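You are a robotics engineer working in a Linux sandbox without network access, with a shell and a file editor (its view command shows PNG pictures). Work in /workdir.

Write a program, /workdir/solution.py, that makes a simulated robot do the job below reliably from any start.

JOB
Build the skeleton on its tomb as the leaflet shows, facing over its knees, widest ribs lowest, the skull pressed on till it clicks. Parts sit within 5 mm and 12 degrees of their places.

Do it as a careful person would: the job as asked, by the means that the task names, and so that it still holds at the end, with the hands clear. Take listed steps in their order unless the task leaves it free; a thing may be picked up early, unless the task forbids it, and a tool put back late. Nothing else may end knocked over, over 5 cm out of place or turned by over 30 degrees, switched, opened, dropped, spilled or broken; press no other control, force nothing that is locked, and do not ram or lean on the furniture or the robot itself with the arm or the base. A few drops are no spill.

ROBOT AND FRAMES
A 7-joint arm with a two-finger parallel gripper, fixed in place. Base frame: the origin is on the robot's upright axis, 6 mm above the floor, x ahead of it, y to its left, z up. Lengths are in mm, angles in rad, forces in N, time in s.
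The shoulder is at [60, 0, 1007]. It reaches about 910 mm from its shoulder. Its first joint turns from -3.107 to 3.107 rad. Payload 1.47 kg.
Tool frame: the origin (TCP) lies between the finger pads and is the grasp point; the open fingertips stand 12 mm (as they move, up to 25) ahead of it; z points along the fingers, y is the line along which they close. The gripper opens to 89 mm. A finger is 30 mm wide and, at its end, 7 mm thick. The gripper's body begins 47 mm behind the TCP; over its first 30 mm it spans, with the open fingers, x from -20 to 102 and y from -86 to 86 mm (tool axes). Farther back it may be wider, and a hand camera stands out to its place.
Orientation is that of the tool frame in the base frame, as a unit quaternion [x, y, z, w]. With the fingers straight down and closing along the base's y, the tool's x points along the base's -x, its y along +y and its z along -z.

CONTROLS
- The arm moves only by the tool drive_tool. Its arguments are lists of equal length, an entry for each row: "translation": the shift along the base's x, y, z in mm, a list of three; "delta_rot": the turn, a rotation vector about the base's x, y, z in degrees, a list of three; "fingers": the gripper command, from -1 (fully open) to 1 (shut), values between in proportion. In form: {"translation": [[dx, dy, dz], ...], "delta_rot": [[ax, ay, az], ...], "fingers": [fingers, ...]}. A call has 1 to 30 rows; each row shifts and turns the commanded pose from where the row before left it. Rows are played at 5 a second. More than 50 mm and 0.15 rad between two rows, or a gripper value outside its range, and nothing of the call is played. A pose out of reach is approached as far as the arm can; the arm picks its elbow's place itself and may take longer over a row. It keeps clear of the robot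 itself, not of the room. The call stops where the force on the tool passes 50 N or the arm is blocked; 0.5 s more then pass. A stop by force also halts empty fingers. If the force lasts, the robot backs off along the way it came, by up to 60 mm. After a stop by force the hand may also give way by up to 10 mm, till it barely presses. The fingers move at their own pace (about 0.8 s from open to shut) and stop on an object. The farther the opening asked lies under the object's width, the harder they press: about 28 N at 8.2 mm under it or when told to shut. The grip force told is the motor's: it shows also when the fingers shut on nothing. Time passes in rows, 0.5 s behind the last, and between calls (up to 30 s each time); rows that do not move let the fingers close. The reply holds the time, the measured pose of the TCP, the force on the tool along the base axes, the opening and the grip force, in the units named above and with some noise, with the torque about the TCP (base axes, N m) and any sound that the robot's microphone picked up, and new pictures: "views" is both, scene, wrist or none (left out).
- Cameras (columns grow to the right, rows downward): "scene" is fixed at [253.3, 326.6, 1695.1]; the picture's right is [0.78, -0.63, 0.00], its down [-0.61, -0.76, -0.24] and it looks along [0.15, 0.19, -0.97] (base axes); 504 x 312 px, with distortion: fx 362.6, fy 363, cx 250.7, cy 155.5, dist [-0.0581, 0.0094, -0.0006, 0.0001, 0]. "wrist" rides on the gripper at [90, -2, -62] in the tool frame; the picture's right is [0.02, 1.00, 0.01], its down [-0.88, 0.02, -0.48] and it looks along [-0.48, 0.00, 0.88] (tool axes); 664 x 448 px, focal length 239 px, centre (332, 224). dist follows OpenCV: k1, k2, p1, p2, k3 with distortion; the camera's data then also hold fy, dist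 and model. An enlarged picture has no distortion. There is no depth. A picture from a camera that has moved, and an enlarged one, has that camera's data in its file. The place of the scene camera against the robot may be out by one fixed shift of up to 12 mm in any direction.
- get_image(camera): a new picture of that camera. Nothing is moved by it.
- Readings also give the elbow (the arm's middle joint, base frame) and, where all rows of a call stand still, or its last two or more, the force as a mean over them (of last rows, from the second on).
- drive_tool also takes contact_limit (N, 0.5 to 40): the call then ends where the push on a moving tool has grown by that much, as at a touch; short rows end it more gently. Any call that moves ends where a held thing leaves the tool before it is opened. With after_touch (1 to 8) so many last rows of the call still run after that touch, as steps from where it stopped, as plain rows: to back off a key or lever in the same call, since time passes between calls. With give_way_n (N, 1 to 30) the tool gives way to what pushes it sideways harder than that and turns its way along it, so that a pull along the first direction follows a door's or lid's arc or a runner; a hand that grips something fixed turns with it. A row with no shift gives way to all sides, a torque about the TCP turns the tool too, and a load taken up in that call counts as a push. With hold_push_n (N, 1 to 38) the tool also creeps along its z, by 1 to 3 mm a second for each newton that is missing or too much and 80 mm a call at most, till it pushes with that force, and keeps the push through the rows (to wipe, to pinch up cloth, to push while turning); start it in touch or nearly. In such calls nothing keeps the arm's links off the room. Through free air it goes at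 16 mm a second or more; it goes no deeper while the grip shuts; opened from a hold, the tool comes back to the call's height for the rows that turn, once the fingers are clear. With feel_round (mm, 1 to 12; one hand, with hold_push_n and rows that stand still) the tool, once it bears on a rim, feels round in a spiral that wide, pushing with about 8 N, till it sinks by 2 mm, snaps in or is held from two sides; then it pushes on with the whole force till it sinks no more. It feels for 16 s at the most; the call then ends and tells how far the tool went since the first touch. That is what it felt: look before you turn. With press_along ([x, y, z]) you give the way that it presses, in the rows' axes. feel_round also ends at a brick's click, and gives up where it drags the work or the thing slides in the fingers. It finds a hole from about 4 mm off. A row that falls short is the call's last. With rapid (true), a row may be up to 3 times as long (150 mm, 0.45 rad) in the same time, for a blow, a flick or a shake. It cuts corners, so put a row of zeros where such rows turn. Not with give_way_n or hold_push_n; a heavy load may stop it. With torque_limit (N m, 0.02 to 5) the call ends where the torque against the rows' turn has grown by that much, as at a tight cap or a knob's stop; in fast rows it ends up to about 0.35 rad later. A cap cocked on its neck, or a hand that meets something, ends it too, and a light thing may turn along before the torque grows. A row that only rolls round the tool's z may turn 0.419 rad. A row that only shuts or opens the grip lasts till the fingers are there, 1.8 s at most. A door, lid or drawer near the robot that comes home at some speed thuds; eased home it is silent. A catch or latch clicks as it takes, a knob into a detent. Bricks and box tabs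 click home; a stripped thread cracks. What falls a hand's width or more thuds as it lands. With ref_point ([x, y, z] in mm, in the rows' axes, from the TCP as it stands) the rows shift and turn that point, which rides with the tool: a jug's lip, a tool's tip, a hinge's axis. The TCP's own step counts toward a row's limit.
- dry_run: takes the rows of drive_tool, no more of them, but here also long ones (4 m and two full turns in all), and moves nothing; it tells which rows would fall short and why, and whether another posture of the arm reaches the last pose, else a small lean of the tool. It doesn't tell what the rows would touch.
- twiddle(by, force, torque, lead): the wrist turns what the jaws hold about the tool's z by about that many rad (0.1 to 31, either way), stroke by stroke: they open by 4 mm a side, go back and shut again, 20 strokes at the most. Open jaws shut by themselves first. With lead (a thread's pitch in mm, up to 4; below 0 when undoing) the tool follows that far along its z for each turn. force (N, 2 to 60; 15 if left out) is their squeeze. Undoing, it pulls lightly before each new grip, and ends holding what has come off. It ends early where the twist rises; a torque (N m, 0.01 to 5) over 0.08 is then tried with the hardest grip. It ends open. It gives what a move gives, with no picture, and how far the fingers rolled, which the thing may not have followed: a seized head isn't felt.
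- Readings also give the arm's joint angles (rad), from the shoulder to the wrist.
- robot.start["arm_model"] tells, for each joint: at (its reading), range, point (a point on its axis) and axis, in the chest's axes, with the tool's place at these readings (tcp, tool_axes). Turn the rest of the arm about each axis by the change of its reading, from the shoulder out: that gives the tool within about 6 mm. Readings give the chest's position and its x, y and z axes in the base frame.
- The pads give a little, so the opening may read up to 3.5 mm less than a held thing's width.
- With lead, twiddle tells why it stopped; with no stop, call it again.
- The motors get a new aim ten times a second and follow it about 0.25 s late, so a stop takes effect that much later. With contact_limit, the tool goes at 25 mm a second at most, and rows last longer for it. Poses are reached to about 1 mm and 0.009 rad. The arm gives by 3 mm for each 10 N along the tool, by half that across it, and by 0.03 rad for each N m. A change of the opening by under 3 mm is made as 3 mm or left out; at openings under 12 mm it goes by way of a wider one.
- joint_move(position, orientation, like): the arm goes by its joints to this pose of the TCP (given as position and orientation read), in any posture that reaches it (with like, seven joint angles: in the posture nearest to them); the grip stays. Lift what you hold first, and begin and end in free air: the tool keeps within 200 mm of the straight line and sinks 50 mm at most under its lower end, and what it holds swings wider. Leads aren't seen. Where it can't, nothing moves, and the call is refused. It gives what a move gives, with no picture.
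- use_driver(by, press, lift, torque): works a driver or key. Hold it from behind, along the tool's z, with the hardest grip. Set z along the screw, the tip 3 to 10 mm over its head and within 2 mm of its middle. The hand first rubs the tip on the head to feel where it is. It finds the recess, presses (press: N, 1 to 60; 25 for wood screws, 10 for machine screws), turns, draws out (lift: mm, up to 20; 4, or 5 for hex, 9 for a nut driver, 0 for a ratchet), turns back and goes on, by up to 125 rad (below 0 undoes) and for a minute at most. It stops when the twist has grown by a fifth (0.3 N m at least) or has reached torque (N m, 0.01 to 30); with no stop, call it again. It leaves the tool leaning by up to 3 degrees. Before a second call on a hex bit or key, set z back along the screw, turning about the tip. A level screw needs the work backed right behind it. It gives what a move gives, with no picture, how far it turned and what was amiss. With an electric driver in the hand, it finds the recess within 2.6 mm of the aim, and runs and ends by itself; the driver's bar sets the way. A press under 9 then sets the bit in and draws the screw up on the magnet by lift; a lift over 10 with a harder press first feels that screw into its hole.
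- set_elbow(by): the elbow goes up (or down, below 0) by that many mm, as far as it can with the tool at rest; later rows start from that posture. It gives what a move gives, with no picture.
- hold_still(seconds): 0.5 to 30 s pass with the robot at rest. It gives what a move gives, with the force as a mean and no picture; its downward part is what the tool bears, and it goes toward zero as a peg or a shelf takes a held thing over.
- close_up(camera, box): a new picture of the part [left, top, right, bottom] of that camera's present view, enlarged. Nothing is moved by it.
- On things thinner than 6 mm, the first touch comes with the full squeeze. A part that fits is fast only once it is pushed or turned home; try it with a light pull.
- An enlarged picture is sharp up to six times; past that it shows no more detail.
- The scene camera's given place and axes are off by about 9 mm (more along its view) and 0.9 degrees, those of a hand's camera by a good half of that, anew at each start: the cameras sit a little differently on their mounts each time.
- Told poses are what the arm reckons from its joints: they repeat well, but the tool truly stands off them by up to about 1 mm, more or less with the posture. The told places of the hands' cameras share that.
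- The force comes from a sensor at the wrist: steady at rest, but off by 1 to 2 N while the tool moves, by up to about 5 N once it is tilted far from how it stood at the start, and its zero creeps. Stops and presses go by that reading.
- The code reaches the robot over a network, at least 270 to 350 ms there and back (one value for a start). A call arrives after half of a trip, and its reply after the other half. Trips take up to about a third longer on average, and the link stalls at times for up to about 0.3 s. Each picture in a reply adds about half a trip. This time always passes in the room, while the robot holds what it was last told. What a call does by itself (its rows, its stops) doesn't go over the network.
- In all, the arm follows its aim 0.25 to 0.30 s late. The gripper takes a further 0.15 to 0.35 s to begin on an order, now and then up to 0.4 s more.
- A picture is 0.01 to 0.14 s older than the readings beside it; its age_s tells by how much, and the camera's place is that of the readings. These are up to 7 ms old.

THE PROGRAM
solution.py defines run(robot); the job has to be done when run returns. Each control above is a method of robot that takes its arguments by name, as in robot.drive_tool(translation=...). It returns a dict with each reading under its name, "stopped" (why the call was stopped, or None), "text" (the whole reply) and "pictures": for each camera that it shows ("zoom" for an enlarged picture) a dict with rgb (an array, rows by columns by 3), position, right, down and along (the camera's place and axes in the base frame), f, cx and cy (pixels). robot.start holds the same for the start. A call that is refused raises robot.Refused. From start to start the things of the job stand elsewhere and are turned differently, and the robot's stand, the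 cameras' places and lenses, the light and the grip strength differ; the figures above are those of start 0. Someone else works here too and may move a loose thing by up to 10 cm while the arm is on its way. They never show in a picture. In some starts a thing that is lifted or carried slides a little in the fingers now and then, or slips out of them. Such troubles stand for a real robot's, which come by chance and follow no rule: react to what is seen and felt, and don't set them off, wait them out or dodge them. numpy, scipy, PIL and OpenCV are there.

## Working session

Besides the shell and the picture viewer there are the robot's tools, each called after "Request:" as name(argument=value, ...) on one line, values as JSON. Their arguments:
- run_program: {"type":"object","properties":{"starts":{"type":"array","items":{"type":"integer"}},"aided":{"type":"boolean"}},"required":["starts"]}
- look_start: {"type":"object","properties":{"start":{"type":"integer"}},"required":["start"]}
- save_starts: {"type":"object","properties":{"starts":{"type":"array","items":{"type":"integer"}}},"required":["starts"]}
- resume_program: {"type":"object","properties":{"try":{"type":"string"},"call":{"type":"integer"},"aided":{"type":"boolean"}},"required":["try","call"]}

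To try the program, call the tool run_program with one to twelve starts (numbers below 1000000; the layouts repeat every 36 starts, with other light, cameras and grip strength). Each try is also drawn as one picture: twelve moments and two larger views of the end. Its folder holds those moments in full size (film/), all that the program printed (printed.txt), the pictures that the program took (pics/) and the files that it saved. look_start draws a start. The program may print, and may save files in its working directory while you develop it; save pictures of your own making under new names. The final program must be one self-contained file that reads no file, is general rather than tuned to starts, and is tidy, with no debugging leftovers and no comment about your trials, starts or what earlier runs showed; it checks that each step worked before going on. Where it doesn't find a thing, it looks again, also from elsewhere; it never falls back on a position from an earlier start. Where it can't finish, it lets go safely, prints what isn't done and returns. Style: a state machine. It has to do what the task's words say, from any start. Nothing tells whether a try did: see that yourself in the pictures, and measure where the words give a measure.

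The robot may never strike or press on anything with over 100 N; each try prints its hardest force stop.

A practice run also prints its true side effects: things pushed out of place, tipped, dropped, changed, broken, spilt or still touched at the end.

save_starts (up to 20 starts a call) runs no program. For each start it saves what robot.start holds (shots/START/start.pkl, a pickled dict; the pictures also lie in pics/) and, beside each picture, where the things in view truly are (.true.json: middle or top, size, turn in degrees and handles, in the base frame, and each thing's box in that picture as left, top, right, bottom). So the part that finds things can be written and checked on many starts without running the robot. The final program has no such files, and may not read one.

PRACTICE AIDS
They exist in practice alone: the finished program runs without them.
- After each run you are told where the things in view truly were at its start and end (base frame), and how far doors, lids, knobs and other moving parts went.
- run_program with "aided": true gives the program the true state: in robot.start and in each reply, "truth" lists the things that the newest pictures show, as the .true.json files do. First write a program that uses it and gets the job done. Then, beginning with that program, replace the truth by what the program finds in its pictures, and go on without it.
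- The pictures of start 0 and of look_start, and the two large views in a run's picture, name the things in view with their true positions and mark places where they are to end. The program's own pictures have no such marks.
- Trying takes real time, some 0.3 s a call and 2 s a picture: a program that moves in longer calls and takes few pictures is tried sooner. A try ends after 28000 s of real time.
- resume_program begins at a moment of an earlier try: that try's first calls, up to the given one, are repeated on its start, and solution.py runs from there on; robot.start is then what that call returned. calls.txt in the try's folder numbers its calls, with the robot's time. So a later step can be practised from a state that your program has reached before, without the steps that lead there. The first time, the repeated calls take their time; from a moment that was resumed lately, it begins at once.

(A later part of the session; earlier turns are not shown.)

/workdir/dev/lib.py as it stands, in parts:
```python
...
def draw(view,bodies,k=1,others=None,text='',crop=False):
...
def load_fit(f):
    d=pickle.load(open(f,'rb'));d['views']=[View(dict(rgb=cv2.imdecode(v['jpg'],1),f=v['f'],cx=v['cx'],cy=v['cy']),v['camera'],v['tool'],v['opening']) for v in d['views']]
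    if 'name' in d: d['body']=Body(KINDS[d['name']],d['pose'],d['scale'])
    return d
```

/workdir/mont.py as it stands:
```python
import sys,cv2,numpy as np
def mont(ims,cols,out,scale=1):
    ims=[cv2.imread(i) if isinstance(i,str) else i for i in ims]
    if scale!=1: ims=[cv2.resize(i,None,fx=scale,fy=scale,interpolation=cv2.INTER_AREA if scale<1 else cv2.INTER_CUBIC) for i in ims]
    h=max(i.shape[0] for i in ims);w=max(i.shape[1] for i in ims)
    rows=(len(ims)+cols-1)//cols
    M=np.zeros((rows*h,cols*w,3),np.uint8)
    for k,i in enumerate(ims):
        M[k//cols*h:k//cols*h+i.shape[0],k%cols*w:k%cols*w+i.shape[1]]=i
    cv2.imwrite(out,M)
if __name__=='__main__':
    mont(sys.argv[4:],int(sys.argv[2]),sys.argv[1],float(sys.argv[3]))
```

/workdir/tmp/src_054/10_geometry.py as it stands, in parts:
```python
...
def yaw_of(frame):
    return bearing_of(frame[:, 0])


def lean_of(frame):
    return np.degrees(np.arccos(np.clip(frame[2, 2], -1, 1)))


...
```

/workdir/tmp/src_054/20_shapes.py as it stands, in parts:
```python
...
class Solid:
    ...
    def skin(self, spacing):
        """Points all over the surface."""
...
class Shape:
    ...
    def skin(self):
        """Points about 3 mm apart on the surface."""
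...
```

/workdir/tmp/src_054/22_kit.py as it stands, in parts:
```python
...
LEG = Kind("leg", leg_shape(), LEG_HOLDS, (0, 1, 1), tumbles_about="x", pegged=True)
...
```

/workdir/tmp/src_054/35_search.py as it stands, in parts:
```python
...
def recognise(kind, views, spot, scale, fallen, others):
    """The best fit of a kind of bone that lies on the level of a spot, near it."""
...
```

```bash
cd /workdir && sed -n 123,490p runs/055_start174/log.txt | awk '/fitted/{n++; if(n<=2)print; next}{if(n>2)print "   ... "n" fits"; n=0; print}' | sed 's/the force on the tool changed.*//' | cut -c1-150 | head -60; sed -n 517,545p runs/055_start174/log.txt | sed 's/the force on the tool changed.*//' | cut -c1-150
```

```text
   plan pelvis w 56.8 mid [ 0.   0.  13.1] lean 30/30 sw 0.7/0.0 aside 21 to 2 cost 4.29 x [0.  0.9 0.5]
[262s c142] APPROACH step 2
     travel [328. 499. 898.] -> [397. 310. 822.] lean 30 (0.7,) want [ 0.12  0.67  0.7   1.7  -0.25  1.42 -2.7 ] got [ 0.17  0.65  0.64  1.71 -0.21  1
   fit#60 measure_loose pelvis 0.91 d [-0.9  0.1  0.1] r [ 0.   0.  -0.1] 
[281s c146] GRIP step 2
   drive True err [0.1 1.1 0.6] F [ 0.8 -0.  -0.2] op 67.5
   drive True err [0.3 1.1 0.9] F [ 0.6 -0.6  1.6] op 59.1
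[290s c149] CARRY step 2
     travel [373. 298. 794.] -> [345. 468. 969.] lean 30 (0.0,) want [ 1.22  0.27  0.    1.76 -0.56  1.21  1.85] got [ 1.23  0.28 -0.01  1.75 -0.56  1
[310s c157] AIM step 2
   fit#61 fitted pelvis 0.82 d [1.2 1.3 0.1] r [0.3 2.2 0.8] 
   fit#62 fitted pelvis 0.82 d [ 1.6  1.4 -0.5] r [0.2 1.6 0.7] 
   fit#63 measure_box tomb 0.93 d [-0.4  0.1  0. ] r [ 0.   0.  -0.2] 
[310s c159] INSERT step 2
   fit#64 fitted pelvis 0.77 d [ 0.4  0.  -0.3] r [-0.1 -0.2 -0. ] 
   fit#65 fitted pelvis 0.76 d [ 0.5  0.1 -0.5] r [-0.1 -0.3 -0.1] 
   ... 141 fits
   drive True err [ 0.6 -0.7 -0.8] F [ 2.8 -0.6 -0.2] op 59.1
   fit#205 fitted pelvis 0.80 d [ 0.1  0.  -0.1] r [-0.1 -0.3 -0. ] 
   fit#206 fitted pelvis 0.80 d [ 0.1  0.1 -0.2] r [-0.1 -0.4 -0. ] 
   KEY c166 stopped in row 23 : 
   drive False err [ 0.8 -0.3 26.3] F [ 0.3 -0.1 -0.4] op 59.1
   KEY c167 stopped in row 3 : 
   drive False err [ 0.6 -0.1 26.1] F [ 1.1  0.1 -0.3] op 59.1
   cpu 6.0
[340s c169] AIM step 2
   fit#207 fitted pelvis 0.85 d [ 0.5 -0.   0. ] r [ 0.   1.4 -0.1] 
   fit#208 fitted pelvis 0.85 d [ 0.6  0.  -0. ] r [ 0.   1.4 -0.1] 
   fit#209 measure_box tomb 0.97 d [0.  0.1 0. ] r [0.  0.  0.1] 
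[340s c171] INSERT step 2
   fit#210 fitted pelvis 0.84 d [ 0.  0. -0.] r [-0.1 -0.  -0.1] 
   fit#211 fitted pelvis 0.84 d [ 0.  0. -0.] r [-0.1 -0.1 -0.1] 
   drive True err [ 0.7 -0.2 -0.4] F [ 3.  -0.9  0.6] op 59.1
   fit#212 fitted pelvis 0.80 d [ 0.3 -0.   0.1] r [0.  1.  0.1] 
   fit#213 fitted pelvis 0.80 d [ 0.3 -0.   0.1] r [0.  1.1 0.1] 
   KEY c178 stopped in row 22 : 
   drive False err [ 0.5 -0.  27. ] F [ 1.7 -1.  -0.2] op 59.1
   KEY c179 stopped in row 3 : 
   drive False err [ 0.5 -0.1 26.7] F [-0.1  0.5 -1.9] op 59.1
[365s c181] AIM step 2
   fit#214 fitted pelvis 0.85 d [ 0.2  0.  -0. ] r [ 0.   0.4 -0. ] 
   fit#215 fitted pelvis 0.85 d [ 0.2 -0.  -0. ] r [ 0.   0.4 -0. ] 
   fit#216 measure_box tomb 0.96 d [-0.  -0.1  0. ] r [0. 0. 0.] 
[365s c183] INSERT step 2
   fit#217 fitted pelvis 0.84 d [ 0.  0. -0.] r [-0.  -0.1 -0.1] 
   fit#218 fitted pelvis 0.84 d [ 0.  0. -0.] r [ 0.  -0.1 -0. ] 
   KEY c188 stopped in row 7 : 
   drive False err [ 0.6 -0.4  6.9] F [ 1.4 -0.6 -0.3] op 59.1
   KEY c189 stopped in row 5 : 
   drive False err [ 0.4 -0.1  7.2] F [ 1.2 -0.8  0. ] op 59.1
[380s c191] AIM step 2
   fit#219 fitted pelvis 0.84 d [0. 0. 0.] r [-0.1  0.2  0. ] 
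   fit#220 fitted pelvis 0.84 d [0.  0.  0.1] r [-0.1  0.2  0. ] 
   fit#221 measure_box tomb 0.94 d [0.1 0.1 0. ] r [ 0.   0.  -0.1] 
[380s c193] INSERT step 2
   fit#222 fitted pelvis 0.84 d [-0. -0. -0.] r [ 0.1 -0.  -0. ] 
   fit#223 fitted pelvis 0.84 d [-0. -0. -0.] r [ 0.1 -0.  -0. ] 
   KEY c198 stopped in row 6 : 
   drive False err [0.1 0.4 9.3] F [1.  0.5 0.1] op 59.1
[392s c200] AIM step 2
   plan pelvis w 56.8 mid [ 0.   0.  13.1] lean 30/30 sw 0.7/0.0 aside 21 to 2 cost 3.91 x [ 0.  -0.9  0.5]
[568s c293] APPROACH step 2
     travel [ 203.  281. 1040.] -> [ 35. 584. 822.] lean 30 (0.7,) want [ 1.    0.52  0.7   2.05 -1.32  0.57  1.6 ] got [ 1.1   0.48  0.58  2.05 -1.26
   fit#381 measure_loose pelvis 0.91 d [-0.1 -0.2  0.1] r [0. 0. 0.] 
[587s c298] GRIP step 2
   drive True err [0.2 0.3 0. ] F [ 0.5  0.1 -0.1] op 68.0
   drive True err [0.  0.2 0.5] F [ 0.4  0.  -0.1] op 58.9
[595s c301] CARRY step 2
     travel [ 48. 608. 795.] -> [397. 446. 968.] lean 30 (0.0,) want [ 0.73  0.46  0.    1.46  0.48  1.47 -2.11] got [ 0.74  0.46 -0.02  1.46  0.48  1
[620s c314] AIM step 2
   fit#382 fitted pelvis 0.87 d [ 0.8  1.1 -0.2] r [-0.7  0.4 -1.3] 
   fit#383 fitted pelvis 0.86 d [ 1.9  0.7 -0.7] r [-0.   1.3 -0.1] 
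   fit#384 measure_box tomb 0.91 d [-0.2  0.2  0. ] r [ 0.  0. -0.] 
[620s c316] INSERT step 2
   fit#385 fitted pelvis 0.85 d [ 0.8 -0.4 -0.3] r [0.6 0.8 1.1] 
   fit#386 fitted pelvis 0.86 d [ 1.  -0.4 -0.5] r [0.7 0.8 1.2] 
   drive True err [0.1 0.5 0.4] F [1.8 2.7 1.4] op 58.9
   fit#387 fitted pelvis 0.85 d [ 0.2  0.  -0.1] r [0. 0. 0.] 
   fit#388 fitted pelvis 0.85 d [ 0.3 -0.  -0.2] r [ 0.1 -0.   0. ] 
   drive True err [-0.1  0.5  2.3] F [0.8 1.2 4.2] op 58.9
[637s c323] RELEASE step 2
   drive True err [-0.2  0.5  2.2] F [ 0.5 -0.3  0.1] op 63.2
   fit#389 release pelvis 0.81 d [ 0.7 -0.1  2. ] r [-0.1 -0.5 -0.8] 
[644s c326] CHOOSE step 3
   cpu 25.0
   plan vertebra w 21.0 mid [ 0.   0.  17.1] lean 0/0 sw 0.0/0.0 aside 15 to 3 cost 2.91 x [0. 1. 0.]
[644s c326] APPROACH step 3
     travel [432. 430. 950.] -> [483. 513. 828.] lean 0 (0.0,) want [ 0.88  0.82  0.    1.24 -0.    1.08 -1.87] got [ 0.86  0.82  0.04  1.24 -0.03  1.
   fit#390 measure_loose vertebra 0.95 d [-0.8  0.4  0.1] r [ 0.  0. -0.] 
```

```bash
cd /workdir && grep "!!\|spot\|plan \|MOVE_TOMB\|NUDGE\|STOP" runs/055_start169/log.txt | cut -c1-130 | sed -n '12,75p'; echo; grep "!!\|spot" runs/055_start178/log.txt | cut -c1-130 | head -30
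```

```text
   STOP stopped in row 1: the held thing left the tool; the commanded pose is now the measured one
  !! Setback('the leg is no longer in the fingers')
   spot [507.1 558.3 736.9] leg 0.23 [528.4 564.9 809.3] yaw 121 lean 99
   spot [671.1 298.3 736.9] leg 0.15 [760.8 284.6 755.1] yaw 44 lean 166
   spot [591.1 586.3 736.9] leg 0.12 [649.6 547.  827.6] yaw 80 lean 71
   spot [623.1 262.3 736.9] leg 0.13 [616.1 232.1 780.4] yaw 42 lean 14
   spot [711.1 330.3 736.9] leg 0.16 [660.3 275.  796.2] yaw -141 lean 100
   spot [547.1 526.3 807.2] leg 0.33 [528.7 566.9 805. ] yaw -45 lean 71
   spot [535.1 554.3 807.2] leg 0.45 [530.  523.5 827.7] yaw 66 lean 100
   spot [271.1 474.3 807.2] leg 0.00 [251.6 542.9 869.9] yaw -20 lean 0
   plan leg w 11.5 mid [-5.   0.  18.6] lean 8/5 sw 0.0/0.0 aside 15 to 0 cost 3.47 x [-0.   1.   0.1]
  !! Setback('no leg is found')
   spot [651.1 502.3 736.9] leg 0.04 [691.9 504.1 799.6] yaw 30 lean 0
   spot [455.1 566.3 736.9] leg 0.23 [481.3 533.2 767.5] yaw -56 lean 166
   spot [707.1 442.3 736.9] leg 0.17 [682.3 497.9 799.5] yaw 38 lean 0
   spot [551.1 198.3 736.9] leg 0.13 [626.6 147.2 793.9] yaw 38 lean 104
   spot [751.1 362.3 736.9] leg 0.12 [725.9 412.4 742.7] yaw 123 lean 57
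   spot [471.1 518.3 807.2] leg 0.41 [530.8 522.5 825.7] yaw 85 lean 94
   spot [539.1 534.3 807.2] leg 0.42 [537.8 526.5 833.8] yaw 1 lean 159
   spot [527.1 562.3 807.2] leg 0.46 [529.8 523.7 827.4] yaw 70 lean 99
  !! Setback('no leg is found')
   spot [291.1 350.3 736.9] skull 0.88 [288.2 355.1 736.8] yaw 4 lean 0
   spot [535.1 266.3 736.9] pelvis 0.85 [535.3 261.9 737. ] yaw 84 lean 0
   spot [491.1 386.3 736.9] narrow rib ring 0.92 [489.5 392.5 736.9] yaw 36 lean 0
   spot [435.1 314.3 736.9] middle rib ring 0.82 [436.5 313.8 736.9] yaw -119 lean 0
   spot [431.1 410.3 736.9] vertebra 0.87 [433.3 407.6 736.8] yaw 72 lean 0
   spot [643.1 422.3 736.9] shoulder bone 0.94 [647.1 419.1 737.2] yaw 123 lean 0
   spot [223.1 426.3 736.9] vertebra 0.84 [223.7 425.  737.1] yaw -18 lean 0
   spot [347.1 454.3 736.9] wide rib ring 0.88 [345.6 452.3 737. ] yaw -117 lean 0
   spot [559.1 254.3 736.9] leg 0.08 [584.2 153.8 799.4] yaw -144 lean 0
   spot [507.1 558.3 736.9] leg 0.37 [495.2 540.9 825.5] yaw 124 lean 29
   spot [235.1 786.3 736.9] leg 0.21 [203.8 818.9 750.9] yaw -153 lean 175
   spot [659.1 290.3 736.9] leg 0.07 [702.2 330.8 787.6] yaw -139 lean 123
   spot [635.1 270.3 736.9] leg 0.10 [693.6 309.8 813.2] yaw -129 lean 90
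   spot [547.1 566.3 736.9] leg 0.32 [536.  568.8 799.6] yaw 22 lean 0
   spot [595.1 574.3 736.9] leg 0.13 [627.4 548.  833.2] yaw 87 lean 46
   spot [611.1 250.3 736.9] leg 0.13 [671.6 187.9 788.1] yaw 40 lean 101
   spot [451.1 566.3 736.9] leg 0.27 [496.9 549.2 838.3] yaw 119 lean 43
   spot [535.1 186.3 736.9] leg 0.11 [613.7 140.  791.1] yaw 38 lean 106
   spot [587.1 230.3 736.9] leg 0.12 [658.6 168.8 788.3] yaw 42 lean 108
   spot [543.1 454.3 807.2] leg 0.27 [521.6 516.3 822.3] yaw -66 lean 136
   spot [543.1 530.3 807.2] leg 0.41 [528.7 567.2 804.9] yaw -41 lean 69
   spot [531.1 558.3 807.2] leg 0.30 [537.3 525.6 833.4] yaw 2 lean 165
   spot [455.1 538.3 807.2] leg 0.42 [530.6 522.8 825.6] yaw 85 lean 93
   spot [267.1 474.3 807.2] leg 0.09 [171.5 458.8 813.8] yaw -124 lean 91
[1589s c808] MOVE_TOMB step 1
   spot [235.1 786.3 736.9] leg 0.15 [257.2 730.  799.6] yaw -147 lean 0
   spot [503.1 558.3 736.9] leg 0.66 [537.7 519.2 821.1] yaw -174 lean 26
   plan leg w 11.8 mid [-12.    0.   20.5] lean 9/35 sw 0.0/0.0 aside 0 to None cost 5.87 x [-0.  -0.8  0.6]
  !! Setback('the leg has slid too far in the fingers')
   spot [163.1 554.3 736.9] leg 0.93 [151.8 553.3 745. ] yaw 30 lean 91
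   plan leg w 10.0 mid [ 0.  0. 19.] lean 1/1 sw 0.0/0.0 aside 50 to None cost 15.74 x [ 0. -0.  1.]
   plan leg w 10.0 mid [-12.    0.   19.4] lean 41/50 sw 0.0/0.0 aside 15 to None cost 14.91 x [ 0.6  0.  -0.8]
   STOP stopped in row 3: the held thing left the tool; the commanded pose is now the measured one
  !! Setback('the bone has slipped out')
   spot [131.1 586.3 736.9] leg 0.91 [123.2 581.8 744.8] yaw 38 lean 91
   plan leg w 10.0 mid [12.   0.  19.9] lean 36/55 sw 0.0/0.0 aside 50 to None cost 8.54 x [-0.6 -0.   0.8]
   plan leg w 11.5 mid [-5.   0.  18.6] lean 8/5 sw 0.0/0.0 aside 15 to 1 cost 1.69 x [-0.   1.   0.1]
   plan pelvis w 20.7 mid [-5.   0.  17.1] lean 40/40 sw 0.0/1.1 aside 44 to 2 cost 2.90 x [-0.8  0.   0.6]
   plan vertebra w 20.3 mid [ 0.   0.  17.3] lean 0/0 sw 0.0/0.0 aside 15 to 3 cost 2.92 x [-1.  -0.3  0. ]
   plan vertebra w 20.6 mid [ 0.   0.  18.7] lean 5/5 sw 0.0/0.0 aside 15 to 4 cost 2.60 x [ 0.5 -0.9  0.1]
   plan wide rib ring w 57.9 mid [-9.   0.  16.6] lean 40/40 sw 0.0/0.0 aside 50 to 5 cost 3.22 x [ 0.  -0.8  0.6]
   plan middle rib ring w 47.9 mid [ 0.   0.  16.5] lean 5/5 sw 0.0/0.0 aside 16 to 6 cost 2.07 x [0.  1.  0.1]
   plan narrow rib ring w 37.5 mid [ 0.   0.  17.7] lean 5/5 sw 0.0/0.0 aside 16 to 7 cost 2.07 x [0.  1.  0.1]

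   spot [137.8 627.6 744.1] skull 0.80 [137.3 618.5 744.1] yaw 176 lean 0
   spot [397.8 395.6 744.1] pelvis 0.94 [397.1 395.6 744.1] yaw 78 lean 0
   spot [101.8 759.6 744.1] narrow rib ring 0.19 [ 90.1 762.9 744.1] yaw 83 lean 0
   spot [377.8 555.6 744.1] narrow rib ring 0.92 [376.4 551.7 744.2] yaw 176 lean 0
   spot [461.8 379.6 744.1] wide rib ring 0.00 [457.5 383.9 744.1] yaw 5 lean 0
   spot [413.8 275.6 744.1] shoulder bone 0.97 [412.8 275.5 744.2] yaw 141 lean 0
   spot [377.8 755.6 744.1] wide rib ring 0.10 [400.2 723.7 744.1] yaw 161 lean 0
   spot [397.8 199.6 744.1] wide rib ring 0.92 [394.3 190.5 744.2] yaw -134 lean 0
   spot [213.8 323.6 744.1] vertebra 0.87 [211.5 323.3 744.1] yaw 7 lean 0
   spot [257.8 359.6 744.1] middle rib ring 0.88 [254.6 357.  744.2] yaw 74 lean 0
   spot [601.8 479.6 744.1] vertebra 0.00 [598.  473.2 744.1] yaw -11 lean 0
   spot [569.8 519.6 744.1] vertebra 0.00 [550.  533.9 744.1] yaw 56 lean 0
   spot [617.8 583.6 744.1] vertebra 0.00 [606.9 601.7 744.1] yaw 34 lean 0
   spot [437.8 687.6 744.1] vertebra 0.00 [441.5 673.4 744.1] yaw 34 lean 0
   spot [657.8 483.6 744.1] vertebra 0.00 [623.3 493.8 744.1] yaw 46 lean 0
   spot [493.8 607.6 744.1] vertebra 0.00 [468.9 633.4 744.1] yaw 40 lean 0
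   spot [ 77.8 803.6 744.1] vertebra 0.00 [ 97.6 770.7 744.1] yaw 57 lean 0
  !! Setback('no vertebra is found')
   spot [549.8 319.6 744.1] vertebra 0.00 [553.3 297.2 744.3] yaw 44 lean 0
   spot [613.8 387.6 744.1] vertebra 0.00 [637.7 387.5 744.1] yaw -5 lean 0
   spot [461.8 379.6 744.1] vertebra 0.87 [463.4 379.5 744.2] yaw 83 lean 0
  !! Setback('the bone has slipped out')
   spot [413.8 295.6 744.1] shoulder bone 0.93 [416.3 293.4 743.8] yaw 112 lean 0
  !! Setback('the shoulder bone is no longer as it was')
   spot [469.8 323.6 744.1] shoulder bone 0.97 [475.  313.8 743.8] yaw 113 lean 0
```

```bash
cd /workdir && grep "SURVEY\|see_place\|RELEASE" runs/055_start169/log.txt | awk '/see_place/{if(n++%18==0)printf "%s ",$1;next}{printf "\n%s ",$0;n=0}' | head -9; cat > dev/q18.py <<'E'
from lib import *
ims=[]
for n in map(int,sys.argv[1:]):
    d=load_fit(f'/workdir/runs/055_start169/f{n:03d}.pkl');out=[];t=time.time()
    for h in np.linspace(0,70,8):
        out.append(recognise(LEG,d['views'],np.array([507.1,558.3,736.9+h]),d['scale'],True,d['others']))
    b=max(out,key=lambda b:b.score);print(n,[round(float(o.score),2) for o in out],b.position,round(yaw_of(b.pose)),round(lean_of(b.pose)),b.skin()[:,2].min()-736.9,round(time.time()-t))
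    ims.append(np.hstack([cv2.resize(draw(v,[b],others=d['others']),(500,337)) for v in d['views']]))
cv2.imwrite('/workdir/tmp/hook.jpg',np.vstack(ims))
E
```

```text
[0s c0] SURVEY step 0 
[210s c119] SURVEY step 0 fit#13 fit#31 
[554s c307] RELEASE step 0 fit#61 
[567s c313] SURVEY step 1 fit#80 
[857s c470] SURVEY step 1 fit#104 
[1624s c822] SURVEY step 1 fit#131 
[1840s c933] SURVEY step 1 fit#284 
[2004s c1024] SURVEY step 1 fit#313 
```

```bash
cd /workdir/dev && python3 q18.py 13 31 80 104
```

```text
13 [0.0, 0.0, 0.0, 0.0, 0.0, 0.0, 0.0, 0.0] [503.19 551.   833.99] 120 45 1.1368683772161603e-13 40
31 [0.65, 0.26, 0.38, 0.24, 0.25, 0.2, 0.46, 0.58] [537.94 520.65 819.32] -177 25 -5.29383379306887 44
80 [0.23, 0.22, 0.32, 0.25, 0.25, 0.21, 0.32, 0.61] [537.73 526.85 833.46] 2 159 63.978579851071345 44
104 [0.2, 0.24, 0.35, 0.24, 0.24, 0.2, 0.34, 0.57] [537.18 526.84 833.45] 3 159 63.708793783800616 42
```

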